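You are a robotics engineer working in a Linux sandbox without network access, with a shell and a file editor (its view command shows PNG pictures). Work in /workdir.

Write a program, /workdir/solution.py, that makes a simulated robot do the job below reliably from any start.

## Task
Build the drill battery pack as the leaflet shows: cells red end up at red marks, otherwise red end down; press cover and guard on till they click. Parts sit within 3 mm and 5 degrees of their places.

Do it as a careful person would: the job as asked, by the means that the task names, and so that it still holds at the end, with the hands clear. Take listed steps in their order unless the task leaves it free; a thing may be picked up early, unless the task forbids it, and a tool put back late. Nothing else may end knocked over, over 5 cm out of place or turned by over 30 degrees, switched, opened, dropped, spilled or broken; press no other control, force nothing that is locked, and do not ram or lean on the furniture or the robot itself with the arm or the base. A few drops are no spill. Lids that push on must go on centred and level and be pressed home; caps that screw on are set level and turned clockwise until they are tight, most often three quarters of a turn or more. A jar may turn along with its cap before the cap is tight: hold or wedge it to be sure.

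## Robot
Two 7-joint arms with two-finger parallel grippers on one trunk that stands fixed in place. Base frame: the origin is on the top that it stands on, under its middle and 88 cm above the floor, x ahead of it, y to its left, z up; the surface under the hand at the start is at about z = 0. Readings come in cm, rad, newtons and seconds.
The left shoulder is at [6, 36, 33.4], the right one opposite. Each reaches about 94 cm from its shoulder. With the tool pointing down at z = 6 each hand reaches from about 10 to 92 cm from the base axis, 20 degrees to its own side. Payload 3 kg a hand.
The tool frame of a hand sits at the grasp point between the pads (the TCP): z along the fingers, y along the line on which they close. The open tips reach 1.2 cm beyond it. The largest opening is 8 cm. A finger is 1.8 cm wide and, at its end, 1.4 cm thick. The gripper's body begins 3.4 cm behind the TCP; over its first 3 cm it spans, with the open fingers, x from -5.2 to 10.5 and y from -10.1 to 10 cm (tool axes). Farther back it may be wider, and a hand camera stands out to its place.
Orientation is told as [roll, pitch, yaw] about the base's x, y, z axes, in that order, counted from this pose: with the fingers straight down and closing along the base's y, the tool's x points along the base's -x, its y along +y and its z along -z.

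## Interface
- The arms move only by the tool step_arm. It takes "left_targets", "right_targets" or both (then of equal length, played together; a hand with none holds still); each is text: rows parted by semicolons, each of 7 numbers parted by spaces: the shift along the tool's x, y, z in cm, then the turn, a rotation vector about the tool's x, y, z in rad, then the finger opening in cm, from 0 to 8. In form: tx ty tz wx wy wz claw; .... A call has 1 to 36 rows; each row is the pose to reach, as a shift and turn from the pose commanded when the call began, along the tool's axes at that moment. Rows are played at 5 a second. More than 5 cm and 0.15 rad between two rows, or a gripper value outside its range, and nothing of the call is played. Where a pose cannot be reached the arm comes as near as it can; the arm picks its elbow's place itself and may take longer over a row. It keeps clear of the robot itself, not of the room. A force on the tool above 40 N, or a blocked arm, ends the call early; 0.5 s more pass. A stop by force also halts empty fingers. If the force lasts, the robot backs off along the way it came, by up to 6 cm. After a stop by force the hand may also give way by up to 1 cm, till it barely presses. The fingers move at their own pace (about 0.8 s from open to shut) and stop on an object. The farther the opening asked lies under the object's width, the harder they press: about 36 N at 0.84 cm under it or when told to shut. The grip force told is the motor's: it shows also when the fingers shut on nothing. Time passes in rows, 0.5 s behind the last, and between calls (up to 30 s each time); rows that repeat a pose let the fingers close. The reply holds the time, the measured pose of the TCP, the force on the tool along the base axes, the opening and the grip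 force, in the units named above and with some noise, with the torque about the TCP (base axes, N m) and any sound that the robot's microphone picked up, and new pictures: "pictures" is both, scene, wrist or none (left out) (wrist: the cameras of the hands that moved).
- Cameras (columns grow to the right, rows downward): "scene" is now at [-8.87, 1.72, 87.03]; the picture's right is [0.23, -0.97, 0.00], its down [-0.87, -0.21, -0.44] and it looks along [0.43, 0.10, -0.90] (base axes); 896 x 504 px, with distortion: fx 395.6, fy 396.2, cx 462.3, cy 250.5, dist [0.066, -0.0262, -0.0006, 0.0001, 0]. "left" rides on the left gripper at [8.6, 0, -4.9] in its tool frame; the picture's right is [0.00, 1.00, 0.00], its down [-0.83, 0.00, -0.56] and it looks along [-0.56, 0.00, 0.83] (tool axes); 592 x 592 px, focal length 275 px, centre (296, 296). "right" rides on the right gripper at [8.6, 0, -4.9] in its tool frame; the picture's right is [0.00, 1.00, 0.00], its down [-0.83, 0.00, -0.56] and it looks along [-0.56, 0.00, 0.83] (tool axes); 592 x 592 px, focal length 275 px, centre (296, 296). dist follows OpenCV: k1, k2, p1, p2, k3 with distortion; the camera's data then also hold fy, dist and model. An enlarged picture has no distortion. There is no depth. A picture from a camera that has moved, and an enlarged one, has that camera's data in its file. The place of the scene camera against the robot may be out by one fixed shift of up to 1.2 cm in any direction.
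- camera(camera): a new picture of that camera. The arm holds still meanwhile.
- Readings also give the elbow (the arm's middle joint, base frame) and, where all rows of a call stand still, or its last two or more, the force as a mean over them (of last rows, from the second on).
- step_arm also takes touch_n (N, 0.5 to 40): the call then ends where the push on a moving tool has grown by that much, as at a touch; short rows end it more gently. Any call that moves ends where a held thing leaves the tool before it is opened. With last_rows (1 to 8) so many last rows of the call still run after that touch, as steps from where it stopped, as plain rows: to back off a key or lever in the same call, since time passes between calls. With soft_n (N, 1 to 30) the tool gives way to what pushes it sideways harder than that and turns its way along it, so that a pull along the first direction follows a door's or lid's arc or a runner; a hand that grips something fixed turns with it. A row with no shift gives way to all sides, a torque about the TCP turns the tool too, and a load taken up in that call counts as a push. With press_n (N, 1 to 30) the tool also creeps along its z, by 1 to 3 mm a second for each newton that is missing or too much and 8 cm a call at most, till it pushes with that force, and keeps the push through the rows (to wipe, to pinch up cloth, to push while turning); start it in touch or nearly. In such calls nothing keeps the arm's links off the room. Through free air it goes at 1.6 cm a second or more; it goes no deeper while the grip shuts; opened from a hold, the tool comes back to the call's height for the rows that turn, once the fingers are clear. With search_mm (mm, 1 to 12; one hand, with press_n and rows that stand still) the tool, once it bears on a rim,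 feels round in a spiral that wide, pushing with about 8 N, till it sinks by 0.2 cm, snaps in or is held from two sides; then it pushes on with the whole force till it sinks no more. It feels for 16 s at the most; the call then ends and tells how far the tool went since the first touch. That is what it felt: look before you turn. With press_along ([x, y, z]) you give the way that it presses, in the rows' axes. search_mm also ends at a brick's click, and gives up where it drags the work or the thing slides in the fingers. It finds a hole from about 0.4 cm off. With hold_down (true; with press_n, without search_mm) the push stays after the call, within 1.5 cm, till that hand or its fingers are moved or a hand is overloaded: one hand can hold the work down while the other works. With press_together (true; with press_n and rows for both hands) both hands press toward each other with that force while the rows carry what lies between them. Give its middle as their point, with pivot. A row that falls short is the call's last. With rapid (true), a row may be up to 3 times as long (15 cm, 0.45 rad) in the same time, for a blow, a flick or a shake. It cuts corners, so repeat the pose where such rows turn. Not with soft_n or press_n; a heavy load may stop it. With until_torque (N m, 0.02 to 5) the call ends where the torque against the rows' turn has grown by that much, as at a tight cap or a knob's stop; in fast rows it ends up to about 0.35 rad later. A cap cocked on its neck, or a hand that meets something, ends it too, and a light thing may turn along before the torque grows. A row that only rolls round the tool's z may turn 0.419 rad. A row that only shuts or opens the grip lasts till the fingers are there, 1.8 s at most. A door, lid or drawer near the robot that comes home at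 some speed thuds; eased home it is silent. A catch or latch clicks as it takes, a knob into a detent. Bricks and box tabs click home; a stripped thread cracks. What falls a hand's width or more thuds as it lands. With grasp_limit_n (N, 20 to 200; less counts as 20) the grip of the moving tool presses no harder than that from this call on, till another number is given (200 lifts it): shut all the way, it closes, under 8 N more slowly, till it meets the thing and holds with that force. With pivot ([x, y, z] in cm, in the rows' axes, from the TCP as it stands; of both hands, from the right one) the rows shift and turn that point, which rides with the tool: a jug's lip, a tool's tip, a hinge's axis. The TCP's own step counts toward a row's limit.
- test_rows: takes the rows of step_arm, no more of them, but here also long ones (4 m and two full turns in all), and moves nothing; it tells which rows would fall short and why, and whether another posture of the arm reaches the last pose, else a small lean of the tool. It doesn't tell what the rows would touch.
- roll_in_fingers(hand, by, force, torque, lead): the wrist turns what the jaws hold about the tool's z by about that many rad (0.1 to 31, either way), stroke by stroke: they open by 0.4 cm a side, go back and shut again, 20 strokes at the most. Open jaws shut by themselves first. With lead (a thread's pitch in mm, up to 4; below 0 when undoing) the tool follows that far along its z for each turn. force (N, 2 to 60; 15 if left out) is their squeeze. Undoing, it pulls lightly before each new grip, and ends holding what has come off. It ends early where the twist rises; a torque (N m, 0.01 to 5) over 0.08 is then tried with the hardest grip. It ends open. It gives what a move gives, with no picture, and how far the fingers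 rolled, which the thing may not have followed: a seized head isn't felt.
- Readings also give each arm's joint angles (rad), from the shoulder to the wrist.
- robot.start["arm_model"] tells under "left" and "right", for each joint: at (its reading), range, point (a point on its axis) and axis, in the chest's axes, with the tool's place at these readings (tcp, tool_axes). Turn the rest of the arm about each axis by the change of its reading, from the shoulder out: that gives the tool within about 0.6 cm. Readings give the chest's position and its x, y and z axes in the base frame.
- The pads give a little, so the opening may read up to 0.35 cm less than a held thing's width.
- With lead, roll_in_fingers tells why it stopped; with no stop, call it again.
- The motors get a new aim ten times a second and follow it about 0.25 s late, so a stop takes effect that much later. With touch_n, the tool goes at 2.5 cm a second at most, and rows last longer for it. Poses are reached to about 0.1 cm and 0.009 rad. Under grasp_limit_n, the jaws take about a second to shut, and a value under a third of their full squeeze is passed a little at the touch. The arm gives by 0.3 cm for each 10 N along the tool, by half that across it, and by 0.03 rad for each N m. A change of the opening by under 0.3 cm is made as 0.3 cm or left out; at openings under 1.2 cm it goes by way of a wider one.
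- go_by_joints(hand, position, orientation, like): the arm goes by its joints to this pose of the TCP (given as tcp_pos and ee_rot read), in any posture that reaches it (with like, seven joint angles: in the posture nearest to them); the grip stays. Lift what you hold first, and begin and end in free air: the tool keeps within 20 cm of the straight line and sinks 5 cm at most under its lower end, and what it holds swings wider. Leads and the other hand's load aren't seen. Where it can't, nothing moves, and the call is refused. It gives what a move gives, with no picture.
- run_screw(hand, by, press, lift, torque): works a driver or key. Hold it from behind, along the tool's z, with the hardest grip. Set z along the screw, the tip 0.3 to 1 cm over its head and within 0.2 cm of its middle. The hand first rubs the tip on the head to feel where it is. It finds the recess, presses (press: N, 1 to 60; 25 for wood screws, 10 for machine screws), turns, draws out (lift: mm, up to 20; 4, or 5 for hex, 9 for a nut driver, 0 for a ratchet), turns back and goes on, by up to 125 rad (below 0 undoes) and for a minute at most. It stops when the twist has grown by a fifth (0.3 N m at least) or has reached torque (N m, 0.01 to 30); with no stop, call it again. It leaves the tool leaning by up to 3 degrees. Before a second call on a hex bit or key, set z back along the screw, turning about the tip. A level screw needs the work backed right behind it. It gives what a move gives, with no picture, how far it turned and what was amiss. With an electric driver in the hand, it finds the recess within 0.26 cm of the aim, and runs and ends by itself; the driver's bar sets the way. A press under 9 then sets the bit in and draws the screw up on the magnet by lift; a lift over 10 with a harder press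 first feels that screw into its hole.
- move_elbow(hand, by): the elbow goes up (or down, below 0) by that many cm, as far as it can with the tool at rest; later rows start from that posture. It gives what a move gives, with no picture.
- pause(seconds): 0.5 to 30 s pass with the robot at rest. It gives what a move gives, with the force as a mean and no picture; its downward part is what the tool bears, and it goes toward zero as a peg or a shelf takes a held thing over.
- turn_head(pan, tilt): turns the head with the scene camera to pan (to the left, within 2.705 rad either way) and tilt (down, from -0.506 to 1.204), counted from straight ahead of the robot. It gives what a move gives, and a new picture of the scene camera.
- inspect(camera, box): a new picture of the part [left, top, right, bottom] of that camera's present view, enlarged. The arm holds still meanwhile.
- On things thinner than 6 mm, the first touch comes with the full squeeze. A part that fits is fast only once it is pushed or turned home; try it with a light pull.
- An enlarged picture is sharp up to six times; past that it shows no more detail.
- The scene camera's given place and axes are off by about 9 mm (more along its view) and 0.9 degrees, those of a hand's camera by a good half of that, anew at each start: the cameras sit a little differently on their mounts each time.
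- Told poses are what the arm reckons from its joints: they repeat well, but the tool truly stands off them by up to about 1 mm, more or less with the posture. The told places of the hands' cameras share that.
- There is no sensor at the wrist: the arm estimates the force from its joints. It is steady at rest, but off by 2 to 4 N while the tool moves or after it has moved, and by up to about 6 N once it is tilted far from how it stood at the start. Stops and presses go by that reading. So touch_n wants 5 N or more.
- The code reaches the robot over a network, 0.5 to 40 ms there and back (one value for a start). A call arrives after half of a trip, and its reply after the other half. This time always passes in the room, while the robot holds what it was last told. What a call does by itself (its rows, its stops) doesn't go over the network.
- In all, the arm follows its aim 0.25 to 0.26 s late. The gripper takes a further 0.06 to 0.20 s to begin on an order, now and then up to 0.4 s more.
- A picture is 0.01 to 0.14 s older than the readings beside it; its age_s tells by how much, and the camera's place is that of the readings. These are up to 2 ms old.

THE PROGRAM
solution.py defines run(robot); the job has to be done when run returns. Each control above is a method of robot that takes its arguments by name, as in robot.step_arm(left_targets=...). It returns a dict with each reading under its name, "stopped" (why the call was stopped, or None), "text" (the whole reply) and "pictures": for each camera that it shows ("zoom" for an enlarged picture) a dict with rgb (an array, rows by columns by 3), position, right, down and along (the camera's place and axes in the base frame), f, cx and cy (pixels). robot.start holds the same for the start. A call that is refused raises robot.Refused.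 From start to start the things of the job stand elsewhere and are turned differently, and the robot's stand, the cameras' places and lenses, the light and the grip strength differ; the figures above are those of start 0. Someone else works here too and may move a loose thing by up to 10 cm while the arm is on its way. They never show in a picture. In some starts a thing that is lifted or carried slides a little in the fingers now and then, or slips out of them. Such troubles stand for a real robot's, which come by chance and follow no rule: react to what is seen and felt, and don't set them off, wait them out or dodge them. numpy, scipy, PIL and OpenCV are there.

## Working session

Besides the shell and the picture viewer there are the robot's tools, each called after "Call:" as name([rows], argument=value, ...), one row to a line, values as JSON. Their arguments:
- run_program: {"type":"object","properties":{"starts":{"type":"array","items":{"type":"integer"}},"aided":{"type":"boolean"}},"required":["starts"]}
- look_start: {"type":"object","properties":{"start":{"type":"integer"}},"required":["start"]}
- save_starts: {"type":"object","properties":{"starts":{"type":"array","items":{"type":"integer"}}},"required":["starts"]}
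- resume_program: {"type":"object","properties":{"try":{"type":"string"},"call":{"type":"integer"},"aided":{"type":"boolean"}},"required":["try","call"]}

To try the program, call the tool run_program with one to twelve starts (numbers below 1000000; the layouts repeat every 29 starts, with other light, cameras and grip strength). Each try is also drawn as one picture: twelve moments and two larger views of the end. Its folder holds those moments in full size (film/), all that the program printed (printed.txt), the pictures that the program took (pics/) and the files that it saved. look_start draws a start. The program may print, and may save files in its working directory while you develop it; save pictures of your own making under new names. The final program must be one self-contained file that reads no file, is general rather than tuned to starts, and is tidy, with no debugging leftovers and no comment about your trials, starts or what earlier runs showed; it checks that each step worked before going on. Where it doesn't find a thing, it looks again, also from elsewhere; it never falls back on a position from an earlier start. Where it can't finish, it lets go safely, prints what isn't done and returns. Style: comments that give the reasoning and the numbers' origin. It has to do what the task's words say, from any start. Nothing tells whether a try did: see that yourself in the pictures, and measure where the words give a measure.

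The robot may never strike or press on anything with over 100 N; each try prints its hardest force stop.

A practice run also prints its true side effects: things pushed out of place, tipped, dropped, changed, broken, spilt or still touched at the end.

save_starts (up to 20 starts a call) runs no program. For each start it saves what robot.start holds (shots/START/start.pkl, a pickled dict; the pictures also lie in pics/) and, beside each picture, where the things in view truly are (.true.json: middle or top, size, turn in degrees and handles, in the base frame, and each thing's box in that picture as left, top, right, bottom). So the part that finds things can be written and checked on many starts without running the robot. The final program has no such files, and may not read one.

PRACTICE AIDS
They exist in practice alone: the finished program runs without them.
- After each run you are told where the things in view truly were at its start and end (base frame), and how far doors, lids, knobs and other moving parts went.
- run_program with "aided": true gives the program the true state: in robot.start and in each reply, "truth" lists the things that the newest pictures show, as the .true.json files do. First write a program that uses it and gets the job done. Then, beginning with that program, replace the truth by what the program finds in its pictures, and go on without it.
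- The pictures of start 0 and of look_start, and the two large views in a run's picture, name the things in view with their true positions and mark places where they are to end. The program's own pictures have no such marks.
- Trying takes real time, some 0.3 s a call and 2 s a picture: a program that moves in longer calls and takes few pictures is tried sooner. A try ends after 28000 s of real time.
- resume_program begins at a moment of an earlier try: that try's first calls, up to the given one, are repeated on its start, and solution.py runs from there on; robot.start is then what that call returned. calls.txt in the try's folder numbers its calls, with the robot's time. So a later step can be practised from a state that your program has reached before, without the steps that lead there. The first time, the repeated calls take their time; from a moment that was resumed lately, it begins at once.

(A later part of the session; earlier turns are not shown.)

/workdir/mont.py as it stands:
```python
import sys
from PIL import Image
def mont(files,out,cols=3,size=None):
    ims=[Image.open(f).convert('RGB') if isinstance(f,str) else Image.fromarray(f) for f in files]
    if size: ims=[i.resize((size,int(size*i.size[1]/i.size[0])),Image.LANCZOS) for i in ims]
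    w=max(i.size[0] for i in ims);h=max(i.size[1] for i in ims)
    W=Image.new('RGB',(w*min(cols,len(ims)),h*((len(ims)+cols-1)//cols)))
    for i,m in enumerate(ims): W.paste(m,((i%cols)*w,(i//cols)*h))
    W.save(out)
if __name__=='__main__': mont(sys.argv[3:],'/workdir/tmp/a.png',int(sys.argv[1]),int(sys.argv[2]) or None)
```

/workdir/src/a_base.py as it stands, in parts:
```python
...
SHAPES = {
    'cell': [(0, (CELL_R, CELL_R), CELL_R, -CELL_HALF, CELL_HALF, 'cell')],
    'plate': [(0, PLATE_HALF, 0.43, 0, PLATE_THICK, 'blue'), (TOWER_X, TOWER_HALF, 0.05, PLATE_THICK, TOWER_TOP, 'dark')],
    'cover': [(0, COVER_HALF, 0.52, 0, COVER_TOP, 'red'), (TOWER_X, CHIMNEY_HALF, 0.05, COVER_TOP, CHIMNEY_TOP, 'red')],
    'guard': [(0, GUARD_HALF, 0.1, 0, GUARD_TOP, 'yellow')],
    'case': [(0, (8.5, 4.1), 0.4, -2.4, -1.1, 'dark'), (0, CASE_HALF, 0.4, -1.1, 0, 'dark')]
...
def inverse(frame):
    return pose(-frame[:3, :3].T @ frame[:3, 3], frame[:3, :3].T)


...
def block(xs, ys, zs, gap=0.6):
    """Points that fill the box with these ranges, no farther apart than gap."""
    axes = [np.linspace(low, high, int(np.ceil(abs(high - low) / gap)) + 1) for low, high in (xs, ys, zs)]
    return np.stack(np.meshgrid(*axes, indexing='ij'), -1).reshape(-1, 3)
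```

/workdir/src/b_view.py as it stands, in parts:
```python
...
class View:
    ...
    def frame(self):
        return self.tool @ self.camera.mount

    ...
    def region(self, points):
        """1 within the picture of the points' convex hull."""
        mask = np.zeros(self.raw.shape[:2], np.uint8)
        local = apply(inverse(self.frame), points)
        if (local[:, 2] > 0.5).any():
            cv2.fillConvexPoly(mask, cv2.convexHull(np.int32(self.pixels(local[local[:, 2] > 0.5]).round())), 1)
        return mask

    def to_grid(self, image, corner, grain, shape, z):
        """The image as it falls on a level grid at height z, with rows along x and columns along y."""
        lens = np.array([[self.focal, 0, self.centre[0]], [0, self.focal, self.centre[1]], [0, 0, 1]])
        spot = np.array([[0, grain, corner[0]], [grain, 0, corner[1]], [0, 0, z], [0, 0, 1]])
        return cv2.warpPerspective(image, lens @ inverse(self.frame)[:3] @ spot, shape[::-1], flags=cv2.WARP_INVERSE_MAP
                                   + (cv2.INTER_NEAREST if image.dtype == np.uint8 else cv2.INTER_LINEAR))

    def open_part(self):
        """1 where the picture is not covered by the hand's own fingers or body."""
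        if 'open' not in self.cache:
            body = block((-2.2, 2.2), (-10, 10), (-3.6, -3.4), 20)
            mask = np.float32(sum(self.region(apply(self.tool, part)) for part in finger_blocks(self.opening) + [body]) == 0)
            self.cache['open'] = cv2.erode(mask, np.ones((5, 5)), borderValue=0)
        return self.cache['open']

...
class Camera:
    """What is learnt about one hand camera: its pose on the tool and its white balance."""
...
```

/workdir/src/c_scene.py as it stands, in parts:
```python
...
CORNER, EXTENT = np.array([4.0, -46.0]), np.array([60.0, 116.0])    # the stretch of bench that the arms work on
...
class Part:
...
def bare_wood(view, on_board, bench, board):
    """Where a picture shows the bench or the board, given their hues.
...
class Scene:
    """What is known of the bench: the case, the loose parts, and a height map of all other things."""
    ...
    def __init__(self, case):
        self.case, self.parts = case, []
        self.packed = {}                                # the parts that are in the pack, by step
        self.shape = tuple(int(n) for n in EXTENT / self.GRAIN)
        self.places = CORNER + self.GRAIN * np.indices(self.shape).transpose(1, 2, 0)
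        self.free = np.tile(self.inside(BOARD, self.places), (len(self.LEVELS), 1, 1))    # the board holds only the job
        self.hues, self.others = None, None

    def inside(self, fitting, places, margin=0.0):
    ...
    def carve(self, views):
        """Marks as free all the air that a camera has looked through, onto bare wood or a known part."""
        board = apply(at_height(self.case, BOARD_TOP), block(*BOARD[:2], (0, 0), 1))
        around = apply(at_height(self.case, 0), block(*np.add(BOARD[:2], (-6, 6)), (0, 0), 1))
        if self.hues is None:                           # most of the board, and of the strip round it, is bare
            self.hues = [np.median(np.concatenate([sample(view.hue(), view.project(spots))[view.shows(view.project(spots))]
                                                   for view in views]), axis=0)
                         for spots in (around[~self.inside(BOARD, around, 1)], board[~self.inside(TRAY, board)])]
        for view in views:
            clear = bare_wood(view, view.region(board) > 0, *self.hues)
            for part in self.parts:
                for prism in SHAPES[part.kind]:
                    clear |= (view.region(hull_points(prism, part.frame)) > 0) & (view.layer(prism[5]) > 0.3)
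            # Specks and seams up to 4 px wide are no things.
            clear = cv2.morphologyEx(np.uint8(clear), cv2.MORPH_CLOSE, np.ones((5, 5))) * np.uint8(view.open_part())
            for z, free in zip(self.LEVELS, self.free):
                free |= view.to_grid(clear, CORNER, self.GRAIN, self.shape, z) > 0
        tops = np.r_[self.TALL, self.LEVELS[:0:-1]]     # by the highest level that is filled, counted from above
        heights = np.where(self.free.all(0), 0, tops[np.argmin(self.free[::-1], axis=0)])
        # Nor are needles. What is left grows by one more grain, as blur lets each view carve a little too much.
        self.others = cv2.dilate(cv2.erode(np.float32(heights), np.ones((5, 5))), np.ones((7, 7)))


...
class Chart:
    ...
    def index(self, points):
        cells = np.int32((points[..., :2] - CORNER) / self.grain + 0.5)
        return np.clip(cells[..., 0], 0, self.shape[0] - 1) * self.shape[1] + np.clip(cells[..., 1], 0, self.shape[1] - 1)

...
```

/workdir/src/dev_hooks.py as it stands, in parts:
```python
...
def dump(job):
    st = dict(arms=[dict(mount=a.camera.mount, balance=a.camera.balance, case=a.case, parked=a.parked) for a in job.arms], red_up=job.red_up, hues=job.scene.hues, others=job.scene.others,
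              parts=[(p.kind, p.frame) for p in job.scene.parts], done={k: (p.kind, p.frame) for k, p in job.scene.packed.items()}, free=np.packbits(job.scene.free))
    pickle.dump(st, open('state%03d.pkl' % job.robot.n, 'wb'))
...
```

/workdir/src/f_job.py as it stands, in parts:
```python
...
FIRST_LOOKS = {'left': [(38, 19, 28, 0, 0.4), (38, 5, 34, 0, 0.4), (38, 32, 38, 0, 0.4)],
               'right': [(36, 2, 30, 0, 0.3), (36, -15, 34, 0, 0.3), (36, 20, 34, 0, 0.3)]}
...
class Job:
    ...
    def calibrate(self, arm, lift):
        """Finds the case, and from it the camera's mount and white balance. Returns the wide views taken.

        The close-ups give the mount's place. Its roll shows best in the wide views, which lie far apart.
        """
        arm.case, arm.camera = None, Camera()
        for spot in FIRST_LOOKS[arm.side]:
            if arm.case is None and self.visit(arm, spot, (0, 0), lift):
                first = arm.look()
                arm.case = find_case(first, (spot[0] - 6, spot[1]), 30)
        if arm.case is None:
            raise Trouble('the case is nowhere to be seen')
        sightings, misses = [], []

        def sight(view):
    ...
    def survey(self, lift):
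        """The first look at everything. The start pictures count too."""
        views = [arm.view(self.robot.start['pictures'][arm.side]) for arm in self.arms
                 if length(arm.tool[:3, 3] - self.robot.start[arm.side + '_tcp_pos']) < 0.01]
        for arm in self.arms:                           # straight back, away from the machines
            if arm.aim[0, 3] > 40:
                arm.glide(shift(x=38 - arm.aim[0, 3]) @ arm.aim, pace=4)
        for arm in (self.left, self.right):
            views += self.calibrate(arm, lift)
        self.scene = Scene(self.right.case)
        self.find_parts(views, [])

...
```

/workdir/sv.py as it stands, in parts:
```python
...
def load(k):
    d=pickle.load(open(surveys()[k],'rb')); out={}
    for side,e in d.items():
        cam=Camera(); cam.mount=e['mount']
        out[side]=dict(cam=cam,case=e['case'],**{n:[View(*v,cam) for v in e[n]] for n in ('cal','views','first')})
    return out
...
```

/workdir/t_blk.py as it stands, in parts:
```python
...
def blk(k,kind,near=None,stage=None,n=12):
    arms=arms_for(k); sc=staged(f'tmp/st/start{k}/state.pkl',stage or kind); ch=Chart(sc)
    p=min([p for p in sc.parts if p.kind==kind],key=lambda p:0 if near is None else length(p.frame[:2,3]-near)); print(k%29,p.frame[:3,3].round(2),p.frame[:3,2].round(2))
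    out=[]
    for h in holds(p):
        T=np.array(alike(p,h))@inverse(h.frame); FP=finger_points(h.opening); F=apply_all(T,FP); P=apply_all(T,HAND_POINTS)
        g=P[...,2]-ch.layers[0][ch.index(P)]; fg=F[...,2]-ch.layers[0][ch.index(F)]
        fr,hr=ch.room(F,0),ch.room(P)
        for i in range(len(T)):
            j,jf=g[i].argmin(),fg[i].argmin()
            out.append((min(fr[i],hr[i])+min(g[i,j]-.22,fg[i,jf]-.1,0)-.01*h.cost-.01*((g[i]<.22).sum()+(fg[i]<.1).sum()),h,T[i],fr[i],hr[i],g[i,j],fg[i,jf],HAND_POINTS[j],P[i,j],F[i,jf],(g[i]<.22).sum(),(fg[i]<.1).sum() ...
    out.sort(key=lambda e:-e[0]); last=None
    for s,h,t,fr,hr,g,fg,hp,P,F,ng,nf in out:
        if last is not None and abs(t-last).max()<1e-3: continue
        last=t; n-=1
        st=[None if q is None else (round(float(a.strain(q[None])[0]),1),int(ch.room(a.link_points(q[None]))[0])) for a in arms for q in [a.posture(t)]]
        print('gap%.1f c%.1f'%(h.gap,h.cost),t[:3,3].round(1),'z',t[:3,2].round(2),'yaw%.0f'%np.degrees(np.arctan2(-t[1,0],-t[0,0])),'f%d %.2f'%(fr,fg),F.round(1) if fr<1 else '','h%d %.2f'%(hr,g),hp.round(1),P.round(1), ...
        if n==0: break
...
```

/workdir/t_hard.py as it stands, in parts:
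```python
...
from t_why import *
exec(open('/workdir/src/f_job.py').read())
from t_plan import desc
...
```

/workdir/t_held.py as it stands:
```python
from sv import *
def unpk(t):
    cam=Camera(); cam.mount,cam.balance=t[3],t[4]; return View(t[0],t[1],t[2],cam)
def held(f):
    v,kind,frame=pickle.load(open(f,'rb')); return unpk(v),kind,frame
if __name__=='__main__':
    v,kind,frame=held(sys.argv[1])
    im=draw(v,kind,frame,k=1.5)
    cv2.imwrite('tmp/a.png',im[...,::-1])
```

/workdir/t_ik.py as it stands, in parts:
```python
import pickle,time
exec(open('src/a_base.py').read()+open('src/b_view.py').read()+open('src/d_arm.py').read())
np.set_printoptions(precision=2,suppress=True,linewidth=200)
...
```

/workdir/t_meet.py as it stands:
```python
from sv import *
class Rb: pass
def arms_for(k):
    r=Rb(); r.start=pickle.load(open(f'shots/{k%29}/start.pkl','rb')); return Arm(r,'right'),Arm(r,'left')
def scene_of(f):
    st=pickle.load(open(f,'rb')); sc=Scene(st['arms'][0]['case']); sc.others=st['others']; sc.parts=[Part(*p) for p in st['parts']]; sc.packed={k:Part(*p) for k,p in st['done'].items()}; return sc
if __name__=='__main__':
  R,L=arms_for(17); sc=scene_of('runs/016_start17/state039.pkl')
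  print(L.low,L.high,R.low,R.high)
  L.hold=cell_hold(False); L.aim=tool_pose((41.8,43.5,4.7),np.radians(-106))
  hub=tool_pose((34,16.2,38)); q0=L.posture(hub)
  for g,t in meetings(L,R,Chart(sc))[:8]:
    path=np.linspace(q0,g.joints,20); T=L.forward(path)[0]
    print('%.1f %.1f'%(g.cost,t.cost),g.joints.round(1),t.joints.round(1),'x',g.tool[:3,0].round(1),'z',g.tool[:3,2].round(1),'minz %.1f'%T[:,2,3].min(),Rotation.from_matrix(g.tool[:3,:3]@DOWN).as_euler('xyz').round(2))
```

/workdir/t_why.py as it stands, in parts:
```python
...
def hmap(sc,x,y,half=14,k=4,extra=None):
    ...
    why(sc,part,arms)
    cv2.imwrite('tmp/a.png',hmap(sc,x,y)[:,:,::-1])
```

```bash
cd /workdir && python - <<'E'
import re
p='src/c_scene.py'; s=open(p).read()
old=s[s.index("        for view in views:\n            clear = bare_wood"):s.index("            for part in self.parts:\n                for prism in SHAPES[part.kind]:")]
new='''        woods = [bare_wood(view, view.region(board) > 0, *self.hues) for view in views]
        for view, wood in zip(views, woods):
            self.votes += view.to_grid(np.dstack([wood * view.open_part(), view.open_part()]), CORNER, self.GRAIN, self.shape, 0)
        # Glossy things mirror the wood, but each view finds that image at another spot of the bench.
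        doubted = np.float32(self.votes[..., 0] < np.minimum(2.5, 0.45 * self.votes[..., 1]))
        doubted = cv2.erode(doubted, np.ones((5, 5)))
        for view, wood in zip(views, woods):
            clear = wood & (view.from_grid(doubted, CORNER, self.GRAIN, 0) < 0.5)
'''
s=s.replace(old,new)
s=s.replace("        self.hues, self.others = None, None\n","        self.votes = np.zeros(self.shape + (2,))        # how many views show each spot as wood, and how many hold it\n        self.hues, self.others = None, None\n")
open(p,'w').write(s)
p='src/b_view.py'; s=open(p).read()
old=s[s.index("    def to_grid(self"):s.index("    def open_part(self)")]
new='''    def grid_to_picture(self, corner, grain, z):
        """The homography from a level grid at height z, with rows along x and columns along y."""
        lens = np.array([[self.focal, 0, self.centre[0]], [0, self.focal, self.centre[1]], [0, 0, 1]])
        return lens @ inverse(self.frame)[:3] @ np.array([[0, grain, corner[0]], [grain, 0, corner[1]], [0, 0, z], [0, 0, 1]])

    def to_grid(self, image, corner, grain, shape, z):
        return cv2.warpPerspective(image, self.grid_to_picture(corner, grain, z), shape[::-1], flags=cv2.WARP_INVERSE_MAP
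                                   + (cv2.INTER_NEAREST if image.dtype == np.uint8 else cv2.INTER_LINEAR))

    def from_grid(self, grid, corner, grain, z):
        return cv2.warpPerspective(grid, self.grid_to_picture(corner, grain, z), self.raw.shape[1::-1])

'''
s=s.replace(old,new); open(p,'w').write(s)
E
cat sv.py | head -12; cat > t_dial.py <<'E'
# dial coverage over all surveys
from t_why import *
from mont import mont
ims=[]; 
fs=sorted(glob.glob('/workdir/runs/02[0-9]_start*/views0[34]*.pkl'))
for f in fs:
    k=int(f.split('start')[1].split('/')[0]); d=f.rsplit('/',1)[0]
    sf=f'tmp/st/start{k}/state.pkl' if int(d.split('/')[-1][:3])<23 else f.replace('views','state')
    try: st=pickle.load(open(sf,'rb'))
    except Exception: continue
    vs=[unpk(e) for e in pickle.load(open(f,'rb'))]
    sc=Scene(st['arms'][0]['case']); sc.parts=[Part(*p) for p in st['parts']]
    for v in vs:
        a=min(st['arms'],key=lambda a:np.abs(a['mount']-v.camera.mount).sum()); v.camera.mount=a['mount']
    sc.carve(vs); y=sc.case[1,3]
    if len(sys.argv)>1:
        import os; os.makedirs(f'tmp/st/start{k}',exist_ok=True); st['others']=sc.others; st['free']=np.packbits(sc.free); st['votes']=sc.votes; pickle.dump(st,open(f'tmp/st/start{k}/state.pkl','wb'))
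    H=lambda x,yy: sc.others[int(round((x-4)/.15)),int(round((yy+46)/.15))]
    front=lambda yy,h: next((x for x in np.arange(43.5,52,.15) if H(x,yy)>h),0)
    ys=[yy for yy in np.arange(y-.5,y+6,.15) if H(47.2,yy)>4]
    print(k,k%29,'dial front %.1f y %.1f..%.1f top %.1f | body front'%(front(y+2.5,4),min(ys or [0])-y,max(ys or [0])-y,H(47.1,y+2.5)),[round(front(y+dy,7.9),1) for dy in (-8,-5,-1,5.5)],'area %.0f'%((sc.others[:int(44/.15)]>0).sum()*.15**2))
    ims.append(hmap(sc,47,y,9,1)); 
mont(ims,'tmp/a.png',9,150)
E
python t_dial.py
```

```text
import pickle,glob,sys,time,os
exec(''.join(open(f).read() for f in sorted(glob.glob('/workdir/src/[a-e]_*.py'))))
from mont import mont
np.set_printoptions(precision=3,suppress=True,linewidth=200)
NOM=pose(CAMERA_PLACE,CAMERA_AXES)
def surveys():
    out={}
    for f in sorted(glob.glob('/workdir/runs/*/survey.pkl')):
        if int(f.split('/')[-2][:3])>=13: out[int(f.split('start')[-1].split('/')[0])]=f
    return out
def load(k):
    d=pickle.load(open(surveys()[k],'rb')); out={}
0 0 dial front 46.3 y 1.2..3.6 top 8.0 | body front [np.float64(48.3), np.float64(48.1), np.float64(48.1), np.float64(48.4)] area 1216
2 2 dial front 46.2 y 1.3..3.9 top 8.5 | body front [np.float64(48.3), np.float64(48.3), np.float64(48.1), np.float64(48.1)] area 1177
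32 3 dial front 46.2 y 1.0..3.7 top 8.2 | body front [np.float64(48.0), np.float64(48.0), np.float64(48.1), np.float64(48.3)] area 1236
37 8 dial front 46.2 y 1.0..3.7 top 8.5 | body front [np.float64(48.4), np.float64(48.4), np.float64(48.3), np.float64(48.4)] area 1170
38 9 dial front 46.3 y 1.3..3.6 top 8.2 | body front [np.float64(48.4), np.float64(48.4), np.float64(48.4), np.float64(48.4)] area 1144
39 10 dial front 46.2 y 1.1..4.0 top 8.5 | body front [np.float64(47.5), np.float64(47.7), np.float64(48.0), np.float64(48.3)] area 1242
40 11 dial front 46.0 y 1.2..3.9 top 8.5 | body front [np.float64(48.0), np.float64(48.3), np.float64(48.1), np.float64(48.1)] area 1150
42 13 dial front 46.2 y 1.2..3.9 top 8.5 | body front [np.float64(48.1), np.float64(48.4), np.float64(48.3), np.float64(48.3)] area 1228
48 19 dial front 46.2 y 1.2..3.6 top 8.2 | body front [np.float64(48.4), np.float64(48.4), np.float64(48.1), np.float64(48.4)] area 1240
55 26 dial front 46.2 y 1.0..3.9 top 8.5 | body front [np.float64(48.1), np.float64(48.1), np.float64(48.3), np.float64(48.1)] area 1322
30 1 dial front 46.2 y 1.2..3.9 top 8.5 | body front [np.float64(47.8), np.float64(48.1), np.float64(48.1), np.float64(48.1)] area 1200
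34 5 dial front 46.2 y 1.2..3.7 top 8.2 | body front [np.float64(48.3), np.float64(48.4), np.float64(48.3), np.float64(48.3)] area 1240
35 6 dial front 46.2 y 1.0..3.9 top 8.8 | body front [np.float64(47.5), np.float64(47.5), np.float64(47.8), np.float64(48.1)] area 1313
36 7 dial front 46.2 y 1.1..3.8 top 8.2 | body front [np.float64(47.8), np.float64(48.3), np.float64(48.3), np.float64(48.3)] area 1301
43 14 dial front 46.2 y 1.2..3.7 top 8.5 | body front [np.float64(48.1), np.float64(48.1), np.float64(48.3), np.float64(48.3)] area 1175
49 20 dial front 46.2 y 1.0..3.9 top 8.5 | body front [np.float64(47.8), np.float64(48.1), np.float64(48.1), np.float64(48.1)] area 1207
51 22 dial front 46.0 y 1.3..3.9 top 8.5 | body front [np.float64(48.3), np.float64(48.3), np.float64(48.4), np.float64(48.3)] area 1204
52 23 dial front 46.2 y 1.2..3.9 top 8.8 | body front [np.float64(47.8), np.float64(48.1), np.float64(48.4), np.float64(48.3)] area 1234
56 27 dial front 46.2 y 1.3..3.9 top 8.0 | body front [np.float64(47.8), np.float64(48.1), np.float64(48.1), np.float64(48.3)] area 1224
57 28 dial front 46.3 y 1.2..3.6 top 8.2 | body front [np.float64(48.3), np.float64(48.4), np.float64(48.4), np.float64(48.4)] area 1162
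60 2 dial front 46.2 y 1.0..3.9 top 8.0 | body front [np.float64(48.3), np.float64(48.1), np.float64(48.1), np.float64(48.4)] area 1167
84 26 dial front 46.0 y 1.0..3.9 top 7.8 | body front [np.float64(47.7), np.float64(48.0), np.float64(48.0), np.float64(48.3)] area 1323
113 26 dial front 46.2 y 1.0..3.7 top 7.8 | body front [np.float64(47.8), np.float64(48.3), np.float64(48.4), np.float64(48.4)] area 1325
89 2 dial front 46.2 y 1.0..4.0 top 8.0 | body front [np.float64(47.8), np.float64(48.1), np.float64(48.3), np.float64(48.1)] area 1191
118 2 dial front 46.2 y 1.9..3.7 top 7.8 | body front [np.float64(48.3), np.float64(48.3), np.float64(48.3), np.float64(48.4)] area 1129
119 3 dial front 48.3 y -13.1..-13.1 top 0.0 | body front [np.float64(49.6), np.float64(48.4), np.float64(48.4), np.float64(49.9)] area 1231
124 8 dial front 47.2 y 2.4..3.6 top 0.0 | body front [np.float64(48.1), np.float64(48.4), np.float64(48.7), np.float64(49.2)] area 1250
136 20 dial front 46.3 y 1.2..3.7 top 7.5 | body front [np.float64(48.3), np.float64(48.3), np.float64(48.4), np.float64(48.4)] area 1168
```

View /workdir/tmp/a.png

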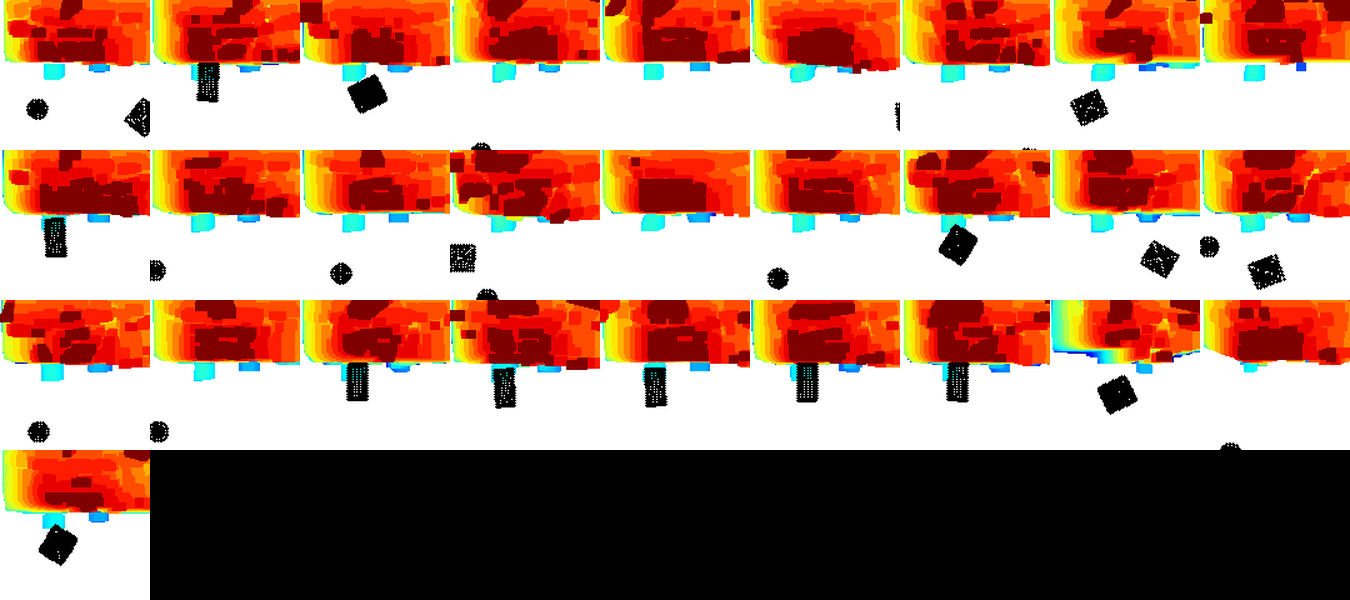

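```bash
cd /workdir && grep -n -A8 'def unpk' t_held.py; cat > t_dial2.py <<'E'
from t_why import *
for k,n in ((119,'040'),(124,'039'),(118,'040')):
    d=f'runs/026_start{k}'; st=pickle.load(open(f'{d}/state{n}.pkl','rb')); vs=[unpk(e) for e in pickle.load(open(f'{d}/views{n}.pkl','rb'))]
    y=st['arms'][0]['case'][1,3]
    dial=np.array([(x,y+2.5+1.1*np.cos(a),6+1.1*np.sin(a)) for x in (46.6,47,47.5,48) for a in np.arange(0,3.2,.3)])
    body=block((48.8,49.5),(y-11,y+6),(5,9))
    for i,v in enumerate(vs):
        sc=Scene(st['arms'][0]['case']); sc.parts=[Part(*p) for p in st['parts']]; sc.hues=st['hues']; sc.carve([v])
        f=lambda P: sc.free[np.searchsorted(sc.LEVELS,P[:,2]),np.int32((P[:,0]-4)/.15+.5),np.int32((P[:,1]+46)/.15+.5)].mean()
        print(k,i,v.frame[:3,3].round(0),'dial %.2f body %.2f'%(f(dial),f(body)),[round(float(np.abs(a['mount']-v.camera.mount).sum()),2) for a in st['arms']])
E
python t_dial2.py | awk '$(NF-4)>0.0 || $(NF-2)>0.0'
```

```text
2:def unpk(t):
3-    cam=Camera(); cam.mount,cam.balance=t[3],t[4]; return View(t[0],t[1],t[2],cam)
4-def held(f):
5-    v,kind,frame=pickle.load(open(f,'rb')); return unpk(v),kind,frame
6-if __name__=='__main__':
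7-    v,kind,frame=held(sys.argv[1])
8-    im=draw(v,kind,frame,k=1.5)
9-    cv2.imwrite('tmp/a.png',im[...,::-1])
119 0 [50.  3. 40.] dial 0.66 body 0.24 [1.55, 1.54]
119 1 [33. 55. 41.] dial 0.00 body 0.01 [1.55, 1.54]
119 2 [32. 19. 35.] dial 0.00 body 0.20 [3.09, 0.0]
119 3 [48. 37. 39.] dial 0.25 body 0.00 [3.09, 0.0]
119 4 [42. 53. 44.] dial 0.00 body 0.12 [3.09, 0.0]
119 5 [30. 41. 43.] dial 0.02 body 0.17 [3.09, 0.0]
119 6 [24. 40. 53.] dial 0.00 body 0.05 [3.09, 0.0]
119 7 [29.  2. 38.] dial 0.00 body 0.29 [0.0, 3.09]
119 8 [49. 26. 36.] dial 0.02 body 0.00 [0.0, 3.09]
119 9 [48.  8. 36.] dial 0.09 body 0.00 [0.0, 3.09]
119 10 [ 45. -19.  35.] dial 0.00 body 0.05 [0.0, 3.09]
119 11 [22. -9. 47.] dial 0.00 body 0.03 [0.0, 3.09]
119 12 [20. 21. 47.] dial 0.00 body 0.24 [0.0, 3.09]
124 0 [46.  7. 38.] dial 0.36 body 0.28 [1.11, 1.01]
124 1 [23. 49. 37.] dial 0.00 body 0.01 [1.11, 1.01]
124 2 [32. 19. 35.] dial 0.02 body 0.19 [1.46, 0.0]
124 3 [48. 32. 39.] dial 0.05 body 0.00 [1.46, 0.0]
124 4 [42. 48. 44.] dial 0.00 body 0.22 [1.46, 0.0]
124 5 [30. 36. 43.] dial 0.02 body 0.40 [1.46, 0.0]
124 6 [23. 35. 54.] dial 0.00 body 0.16 [1.46, 0.0]
124 7 [29.  2. 37.] dial 0.00 body 0.41 [0.0, 1.46]
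124 8 [49. 21. 36.] dial 0.14 body 0.00 [0.0, 1.46]
124 9 [48.  3. 35.] dial 0.02 body 0.00 [0.0, 1.46]
124 10 [ 45. -23.  35.] dial 0.00 body 0.09 [0.0, 1.46]
124 11 [ 22. -15.  46.] dial 0.00 body 0.15 [0.0, 1.46]
124 12 [20. 16. 46.] dial 0.00 body 0.34 [0.0, 1.46]
118 0 [48. 11. 36.] dial 0.50 body 0.08 [1.41, 1.34]
118 1 [32. 53. 41.] dial 0.14 body 0.01 [1.41, 1.34]
118 2 [32. 19. 37.] dial 0.00 body 0.09 [0.32, 0.0]
118 4 [42. 53. 45.] dial 0.00 body 0.04 [0.32, 0.0]
118 5 [30. 41. 45.] dial 0.02 body 0.21 [0.32, 0.0]
118 6 [23. 40. 55.] dial 0.00 body 0.03 [0.32, 0.0]
118 7 [29.  2. 38.] dial 0.00 body 0.10 [0.0, 0.32]
118 8 [49. 26. 36.] dial 0.11 body 0.00 [0.0, 0.32]
118 9 [48.  8. 36.] dial 0.14 body 0.00 [0.0, 0.32]
118 10 [ 45. -19.  36.] dial 0.00 body 0.02 [0.0, 0.32]
118 12 [20. 21. 47.] dial 0.02 body 0.14 [0.0, 0.32]
```

```bash
cd /workdir && python - <<'E'
p='src/f_job.py'; s=open(p).read()
s=s.replace("        arm.case, arm.camera = None, Camera()\n        for spot in FIRST_LOOKS","        for spot in FIRST_LOOKS")
s=s.replace('''        """The first look at everything. The start pictures count too."""
''','''        """The first look at everything. The start pictures count too."""
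        for arm in self.arms:
            arm.case, arm.camera = None, Camera()
''')
open(p,'w').write(s)
s=open('t_dial.py').read()
s=s.replace("    for v in vs:\n        a=min(","    if '/026' in f:\n        for v,a in zip(vs,st['arms']): v.camera.mount,v.camera.balance=a['mount'],a['balance']\n    for v in vs:\n        a=min(")
s=s.replace("[round(front(y+dy,7.9),1) for","[round(float(front(y+dy,7.9)),1) for")
open('t_dial.py','w').write(s)
E
python t_dial.py save | tail -6; git --version 2>/dev/null; sed -i 's/^            clear = wood & (view.from_grid/            clear = wood \& (0*view.from_grid/' src/c_scene.py; echo without; python t_dial.py | awk '{print $1,$5,$7,$9,$13,$14,$15,$16,$18}' | tr '\n' ';'; sed -i 's/(0\*view.from_grid/(view.from_grid/' src/c_scene.py; python t_dial.py >/dev/null
```

```text
113 26 dial front 46.2 y 1.0..3.7 top 7.8 | body front [47.8, 48.3, 48.4, 48.4] area 1325
89 2 dial front 46.2 y 1.0..4.0 top 8.0 | body front [47.8, 48.1, 48.3, 48.1] area 1191
118 2 dial front 46.2 y 1.8..3.9 top 7.8 | body front [48.3, 48.3, 48.3, 48.4] area 1129
119 3 dial front 46.2 y 1.2..3.9 top 7.8 | body front [48.1, 48.3, 48.3, 48.3] area 1240
124 8 dial front 46.2 y 1.0..3.7 top 7.8 | body front [48.0, 48.4, 48.4, 48.4] area 1252
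136 20 dial front 46.2 y 1.2..3.7 top 7.5 | body front [48.3, 48.3, 48.4, 48.4] area 1168
without
0 46.3 1.2..3.6 8.0 [48.3, 48.1, 48.1, 48.4] 1215;2 46.2 1.3..3.9 8.5 [48.3, 48.3, 48.1, 48.1] 1175;32 46.2 1.0..3.7 8.2 [48.0, 48.0, 48.1, 48.3] 1236;37 46.2 1.0..3.7 8.5 [48.4, 48.4, 48.3, 48.4] 1161;38 46.3 1.3..3.6 8.2 [48.4, 48.4, 48.4, 48.4] 1144;39 46.2 1.1..4.0 8.5 [47.5, 47.7, 48.0, 48.3] 1241;40 46.2 1.2..3.9 8.5 [48.0, 48.3, 48.1, 48.1] 1149;42 46.2 1.2..3.9 8.5 [48.4, 48.4, 48.3, 48.3] 1226;48 46.2 1.2..3.6 8.2 [48.4, 48.4, 48.1, 48.4] 1236;55 46.2 1.2..3.9 8.5 [48.1, 48.1, 48.3, 48.3] 1318;30 46.2 1.2..3.9 8.5 [47.8, 48.1, 48.1, 48.1] 1199;34 46.2 1.2..3.7 8.2 [48.3, 48.4, 48.4, 48.3] 1239;35 46.2 1.0..3.9 8.8 [47.5, 47.5, 47.8, 48.1] 1312;36 46.2 1.1..3.8 8.2 [47.8, 48.3, 48.3, 48.3] 1281;43 46.2 1.2..3.7 8.5 [48.1, 48.1, 48.3, 48.3] 1175;49 46.2 1.0..3.9 8.5 [47.8, 48.1, 48.1, 48.1] 1204;51 46.3 1.3..3.9 8.5 [48.3, 48.4, 48.4, 48.3] 1203;52 46.2 1.2..3.9 8.8 [47.8, 48.1, 48.4, 48.3] 1232;56 46.2 1.3..3.9 8.0 [47.8, 48.1, 48.1, 48.3] 1223;57 46.3 1.2..3.6 8.2 [48.3, 48.4, 48.4, 48.4] 1161;60 46.2 1.0..3.9 8.0 [48.3, 48.3, 48.4, 48.4] 1165;84 46.0 1.0..3.9 7.8 [47.7, 48.0, 48.0, 48.3] 1311;113 46.2 1.0..3.7 7.8 [47.8, 48.3, 48.4, 48.4] 1311;89 46.2 1.0..3.9 8.0 [47.8, 48.1, 48.3, 48.1] 1189;118 46.3 1.8..3.9 7.8 [48.3, 48.3, 48.3, 48.4] 1123;119 46.2 1.2..3.9 7.8 [48.1, 48.3, 48.3, 48.3] 1236;124 46.2 1.0..3.7 7.8 [48.0, 48.4, 48.4, 48.4] 1251;136 46.2 1.2..3.7 7.5 [48.3, 48.3, 48.4, 48.4] 1162;
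```

View /workdir/tmp/a.png

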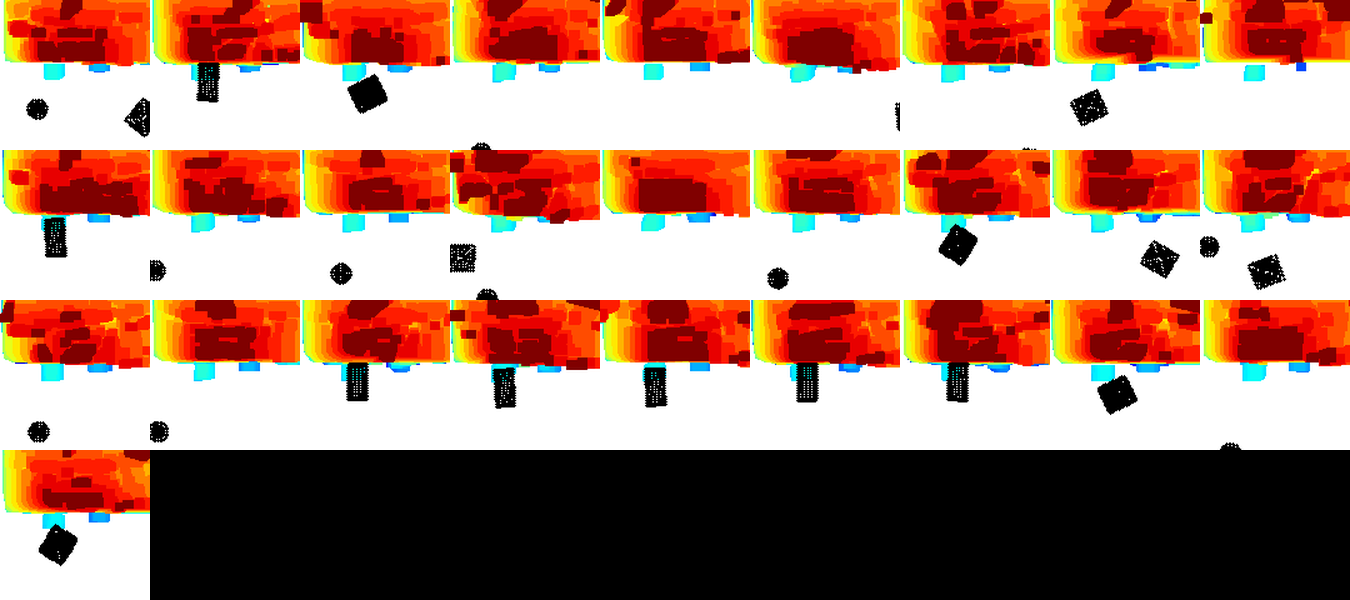

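```bash
cd /workdir && cat > t_dial3.py <<'E'
from t_why import *
import json
def row(sc,y): 
    H=lambda x,yy: sc.others[int(round((x-4)/.15)),int(round((yy+46)/.15))]
    return [np.array([H(x,y+dy) for dy in np.arange(.9,4.2,.3)]).tolist() for x in (46.4,47.2)]
for k,n in ((119,'040'),(118,'040')):
    d=f'runs/026_start{k}'; st=pickle.load(open(f'{d}/state{n}.pkl','rb')); vs=[unpk(e) for e in pickle.load(open(f'{d}/views{n}.pkl','rb'))]
    for v,a in zip(vs,st['arms']): v.camera.mount,v.camera.balance=a['mount'],a['balance']
    sc=Scene(st['arms'][0]['case']); sc.parts=[Part(*p) for p in st['parts']]; sc.carve(vs); print(k,*row(sc,13))
    if k==118:
        for i in range(len(vs)):
            s2=Scene(st['arms'][0]['case']); s2.parts=sc.parts; s2.hues=sc.hues; s2.carve(vs[:i]+vs[i+1:]); r=row(s2,13)
            if r!=row(sc,13): print('  without',i,*r)
    for f in sorted(glob.glob(d+'/views*.pkl'))[1:]:
        sc.parts=[]; sc.carve([unpk(e) for e in pickle.load(open(f,'rb'))]); print('   ',f[-7:-4],*row(sc,13))
E
python t_dial3.py; sed -i 's/^            clear = wood & (view.from_grid/            clear = wood \& (0*view.from_grid/' src/c_scene.py; echo without; python t_dial3.py | grep -v without; sed -i 's/(0\*view.from_grid/(view.from_grid/' src/c_scene.py
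```

```text
119 [0.0, 6.5, 7.25, 7.5, 7.75, 7.75, 7.75, 7.5, 7.25, 7.25, 6.5, 0.0] [0.0, 6.75, 7.25, 7.75, 7.75, 7.75, 7.75, 7.5, 7.25, 7.0, 6.75, 0.0]
    249 [0.0, 0.0, 7.25, 7.5, 7.75, 7.75, 7.75, 7.5, 7.25, 7.0, 6.5, 0.0] [0.0, 6.75, 7.25, 7.75, 7.75, 7.75, 7.75, 7.5, 7.25, 7.0, 6.75, 0.0]
    269 [0.0, 0.0, 7.25, 7.5, 7.75, 7.75, 7.75, 7.5, 7.25, 7.0, 0.0, 0.0] [0.0, 6.75, 7.25, 7.75, 7.75, 7.75, 7.75, 7.5, 7.25, 7.0, 6.75, 0.0]
    279 [0.0, 0.0, 7.0, 7.5, 7.75, 7.75, 7.75, 7.5, 7.25, 7.0, 0.0, 0.0] [0.0, 0.0, 7.25, 7.5, 7.75, 7.75, 7.75, 7.5, 7.25, 7.0, 6.75, 0.0]
    299 [0.0, 0.0, 7.0, 7.5, 7.5, 7.5, 7.25, 7.0, 0.0, 0.0, 0.0, 0.0] [0.0, 0.0, 7.25, 7.5, 7.5, 7.5, 7.25, 7.0, 0.0, 0.0, 0.0, 0.0]
    309 [0.0, 0.0, 7.0, 7.5, 7.5, 7.5, 7.25, 7.0, 0.0, 0.0, 0.0, 0.0] [0.0, 0.0, 7.25, 7.5, 7.5, 7.5, 7.25, 7.0, 0.0, 0.0, 0.0, 0.0]
    321 [0.0, 0.0, 7.0, 7.5, 7.5, 7.5, 7.25, 7.0, 0.0, 0.0, 0.0, 0.0] [0.0, 0.0, 7.25, 7.5, 7.5, 7.5, 7.25, 7.0, 0.0, 0.0, 0.0, 0.0]
    331 [0.0, 0.0, 7.0, 7.5, 7.5, 7.5, 7.25, 7.0, 0.0, 0.0, 0.0, 0.0] [0.0, 0.0, 7.25, 7.5, 7.5, 7.5, 7.25, 7.0, 0.0, 0.0, 0.0, 0.0]
    343 [0.0, 0.0, 7.0, 7.25, 7.25, 7.25, 7.25, 7.0, 0.0, 0.0, 0.0, 0.0] [0.0, 0.0, 7.25, 7.25, 7.25, 7.25, 7.25, 7.0, 0.0, 0.0, 0.0, 0.0]
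    353 [0.0, 0.0, 7.0, 7.25, 7.25, 7.25, 7.25, 7.0, 0.0, 0.0, 0.0, 0.0] [0.0, 0.0, 7.25, 7.25, 7.25, 7.25, 7.25, 7.0, 0.0, 0.0, 0.0, 0.0]
118 [0.0, 0.0, 0.0, 0.0, 7.75, 7.75, 7.75, 7.75, 7.5, 7.25, 7.0, 0.0] [0.0, 0.0, 0.0, 7.5, 7.75, 7.75, 7.75, 7.75, 7.5, 7.25, 7.0, 0.0]
  without 0 [0.0, 6.75, 7.25, 7.5, 7.75, 7.75, 7.75, 7.75, 7.5, 7.25, 7.0, 0.0] [0.0, 6.75, 7.25, 7.75, 7.75, 7.75, 7.75, 7.75, 7.5, 7.25, 7.0, 0.0]
  without 1 [0.0, 0.0, 5.5, 5.5, 7.75, 7.75, 7.75, 7.75, 7.5, 7.25, 7.0, 0.0] [0.0, 0.0, 5.5, 7.5, 7.75, 7.75, 7.75, 7.75, 7.5, 7.25, 7.0, 0.0]
  without 3 [0.0, 7.0, 7.0, 7.0, 7.75, 7.75, 7.75, 7.75, 7.5, 7.25, 7.0, 0.0] [0.0, 7.0, 7.0, 7.75, 7.75, 7.75, 7.75, 7.75, 7.5, 7.25, 7.0, 0.0]
  without 5 [0.0, 0.0, 5.5, 5.5, 7.75, 7.75, 7.75, 7.75, 7.5, 7.25, 7.0, 0.0] [0.0, 0.0, 5.5, 7.5, 7.75, 7.75, 7.75, 7.75, 7.5, 7.25, 7.0, 0.0]
  without 7 [0.0, 0.0, 5.5, 5.5, 7.75, 7.75, 7.75, 7.75, 7.5, 7.25, 7.0, 0.0] [0.0, 0.0, 5.5, 7.5, 7.75, 7.75, 7.75, 7.75, 7.5, 7.25, 7.0, 0.0]
  without 8 [0.0, 6.75, 6.75, 6.75, 7.75, 7.75, 7.75, 7.75, 7.5, 7.25, 7.0, 0.0] [0.0, 6.75, 6.75, 7.5, 7.75, 7.75, 7.75, 7.75, 7.5, 7.25, 7.0, 0.0]
  without 10 [0.0, 6.75, 6.75, 6.75, 8.0, 8.25, 8.25, 8.25, 8.25, 8.0, 7.0, 0.0] [0.0, 6.75, 6.75, 7.5, 8.0, 8.5, 8.5, 8.5, 8.5, 8.0, 7.0, 0.0]
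    104 [0.0, 0.0, 0.0, 0.0, 7.75, 7.75, 7.75, 7.75, 7.5, 7.25, 6.75, 0.0] [0.0, 0.0, 0.0, 7.5, 7.75, 7.75, 7.75, 7.75, 7.5, 7.25, 6.75, 0.0]
    279 [0.0, 0.0, 0.0, 0.0, 7.75, 7.75, 7.75, 7.75, 7.5, 7.25, 6.75, 0.0] [0.0, 0.0, 0.0, 7.5, 7.75, 7.75, 7.75, 7.75, 7.5, 7.25, 6.75, 0.0]
    289 [0.0, 0.0, 0.0, 0.0, 7.75, 7.75, 7.75, 7.75, 7.5, 7.25, 6.75, 0.0] [0.0, 0.0, 0.0, 0.0, 7.75, 7.75, 7.75, 7.75, 7.5, 7.25, 6.75, 0.0]
    304 [0.0, 0.0, 0.0, 0.0, 7.75, 7.75, 7.75, 7.75, 7.5, 7.25, 0.0, 0.0] [0.0, 0.0, 0.0, 0.0, 7.75, 7.75, 7.75, 7.75, 7.5, 7.25, 0.0, 0.0]
    314 [0.0, 0.0, 0.0, 0.0, 7.75, 7.75, 7.75, 7.75, 7.5, 7.25, 0.0, 0.0] [0.0, 0.0, 0.0, 0.0, 7.75, 7.75, 7.75, 7.75, 7.5, 7.25, 0.0, 0.0]
    338 [0.0, 0.0, 0.0, 0.0, 7.75, 7.75, 7.75, 7.75, 7.5, 7.25, 0.0, 0.0] [0.0, 0.0, 0.0, 0.0, 7.75, 7.75, 7.75, 7.75, 7.5, 7.25, 0.0, 0.0]
    348 [0.0, 0.0, 0.0, 0.0, 7.75, 7.75, 7.75, 7.75, 7.5, 7.25, 0.0, 0.0] [0.0, 0.0, 0.0, 0.0, 7.75, 7.75, 7.75, 7.75, 7.5, 7.25, 0.0, 0.0]
without
119 [0.0, 0.0, 7.25, 7.5, 7.75, 7.75, 7.75, 7.5, 7.25, 7.25, 6.5, 0.0] [0.0, 6.75, 7.25, 7.75, 7.75, 7.75, 7.75, 7.5, 7.25, 7.0, 6.75, 0.0]
    249 [0.0, 0.0, 7.25, 7.5, 7.75, 7.75, 7.75, 7.5, 7.25, 7.0, 6.5, 0.0] [0.0, 6.75, 7.25, 7.75, 7.75, 7.75, 7.75, 7.5, 7.25, 7.0, 6.75, 0.0]
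    269 [0.0, 0.0, 7.25, 7.5, 7.75, 7.75, 7.75, 7.5, 7.25, 7.0, 0.0, 0.0] [0.0, 6.75, 7.25, 7.75, 7.75, 7.75, 7.75, 7.5, 7.25, 7.0, 6.75, 0.0]
    279 [0.0, 0.0, 7.0, 7.5, 7.75, 7.75, 7.75, 7.5, 7.25, 7.0, 0.0, 0.0] [0.0, 0.0, 7.25, 7.5, 7.75, 7.75, 7.75, 7.5, 7.25, 7.0, 6.75, 0.0]
    299 [0.0, 0.0, 7.0, 7.5, 7.5, 7.5, 7.25, 7.0, 0.0, 0.0, 0.0, 0.0] [0.0, 0.0, 7.25, 7.5, 7.5, 7.5, 7.25, 7.0, 0.0, 0.0, 0.0, 0.0]
    309 [0.0, 0.0, 7.0, 7.5, 7.5, 7.5, 7.25, 7.0, 0.0, 0.0, 0.0, 0.0] [0.0, 0.0, 7.25, 7.5, 7.5, 7.5, 7.25, 7.0, 0.0, 0.0, 0.0, 0.0]
    321 [0.0, 0.0, 7.0, 7.5, 7.5, 7.5, 7.25, 7.0, 0.0, 0.0, 0.0, 0.0] [0.0, 0.0, 7.25, 7.5, 7.5, 7.5, 7.25, 7.0, 0.0, 0.0, 0.0, 0.0]
    331 [0.0, 0.0, 7.0, 7.5, 7.5, 7.5, 7.25, 7.0, 0.0, 0.0, 0.0, 0.0] [0.0, 0.0, 7.25, 7.5, 7.5, 7.5, 7.25, 7.0, 0.0, 0.0, 0.0, 0.0]
    343 [0.0, 0.0, 7.0, 7.25, 7.25, 7.25, 7.25, 7.0, 0.0, 0.0, 0.0, 0.0] [0.0, 0.0, 7.25, 7.25, 7.25, 7.25, 7.25, 7.0, 0.0, 0.0, 0.0, 0.0]
    353 [0.0, 0.0, 7.0, 7.25, 7.25, 7.25, 7.25, 7.0, 0.0, 0.0, 0.0, 0.0] [0.0, 0.0, 7.25, 7.25, 7.25, 7.25, 7.25, 7.0, 0.0, 0.0, 0.0, 0.0]
118 [0.0, 0.0, 0.0, 0.0, 7.75, 7.75, 7.75, 7.75, 7.5, 7.25, 7.0, 0.0] [0.0, 0.0, 0.0, 7.5, 7.75, 7.75, 7.75, 7.75, 7.5, 7.25, 7.0, 0.0]
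    104 [0.0, 0.0, 0.0, 0.0, 7.75, 7.75, 7.75, 7.75, 7.5, 7.25, 6.75, 0.0] [0.0, 0.0, 0.0, 7.5, 7.75, 7.75, 7.75, 7.75, 7.5, 7.25, 6.75, 0.0]
    279 [0.0, 0.0, 0.0, 0.0, 7.75, 7.75, 7.75, 7.75, 7.5, 7.25, 6.75, 0.0] [0.0, 0.0, 0.0, 7.5, 7.75, 7.75, 7.75, 7.75, 7.5, 7.25, 6.75, 0.0]
    289 [0.0, 0.0, 0.0, 0.0, 7.75, 7.75, 7.75, 7.75, 7.5, 7.25, 6.75, 0.0] [0.0, 0.0, 0.0, 0.0, 7.75, 7.75, 7.75, 7.75, 7.5, 7.25, 6.75, 0.0]
    304 [0.0, 0.0, 0.0, 0.0, 7.75, 7.75, 7.75, 7.75, 7.5, 7.25, 0.0, 0.0] [0.0, 0.0, 0.0, 0.0, 7.75, 7.75, 7.75, 7.75, 7.5, 7.25, 0.0, 0.0]
    314 [0.0, 0.0, 0.0, 0.0, 7.75, 7.75, 7.75, 7.75, 7.5, 7.25, 0.0, 0.0] [0.0, 0.0, 0.0, 0.0, 7.75, 7.75, 7.75, 7.75, 7.5, 7.25, 0.0, 0.0]
    338 [0.0, 0.0, 0.0, 0.0, 7.75, 7.75, 7.75, 7.75, 7.5, 7.25, 0.0, 0.0] [0.0, 0.0, 0.0, 0.0, 7.75, 7.75, 7.75, 7.75, 7.5, 7.25, 0.0, 0.0]
    348 [0.0, 0.0, 0.0, 0.0, 7.75, 7.75, 7.75, 7.75, 7.5, 7.25, 0.0, 0.0] [0.0, 0.0, 0.0, 0.0, 7.75, 7.75, 7.75, 7.75, 7.5, 7.25, 0.0, 0.0]
```

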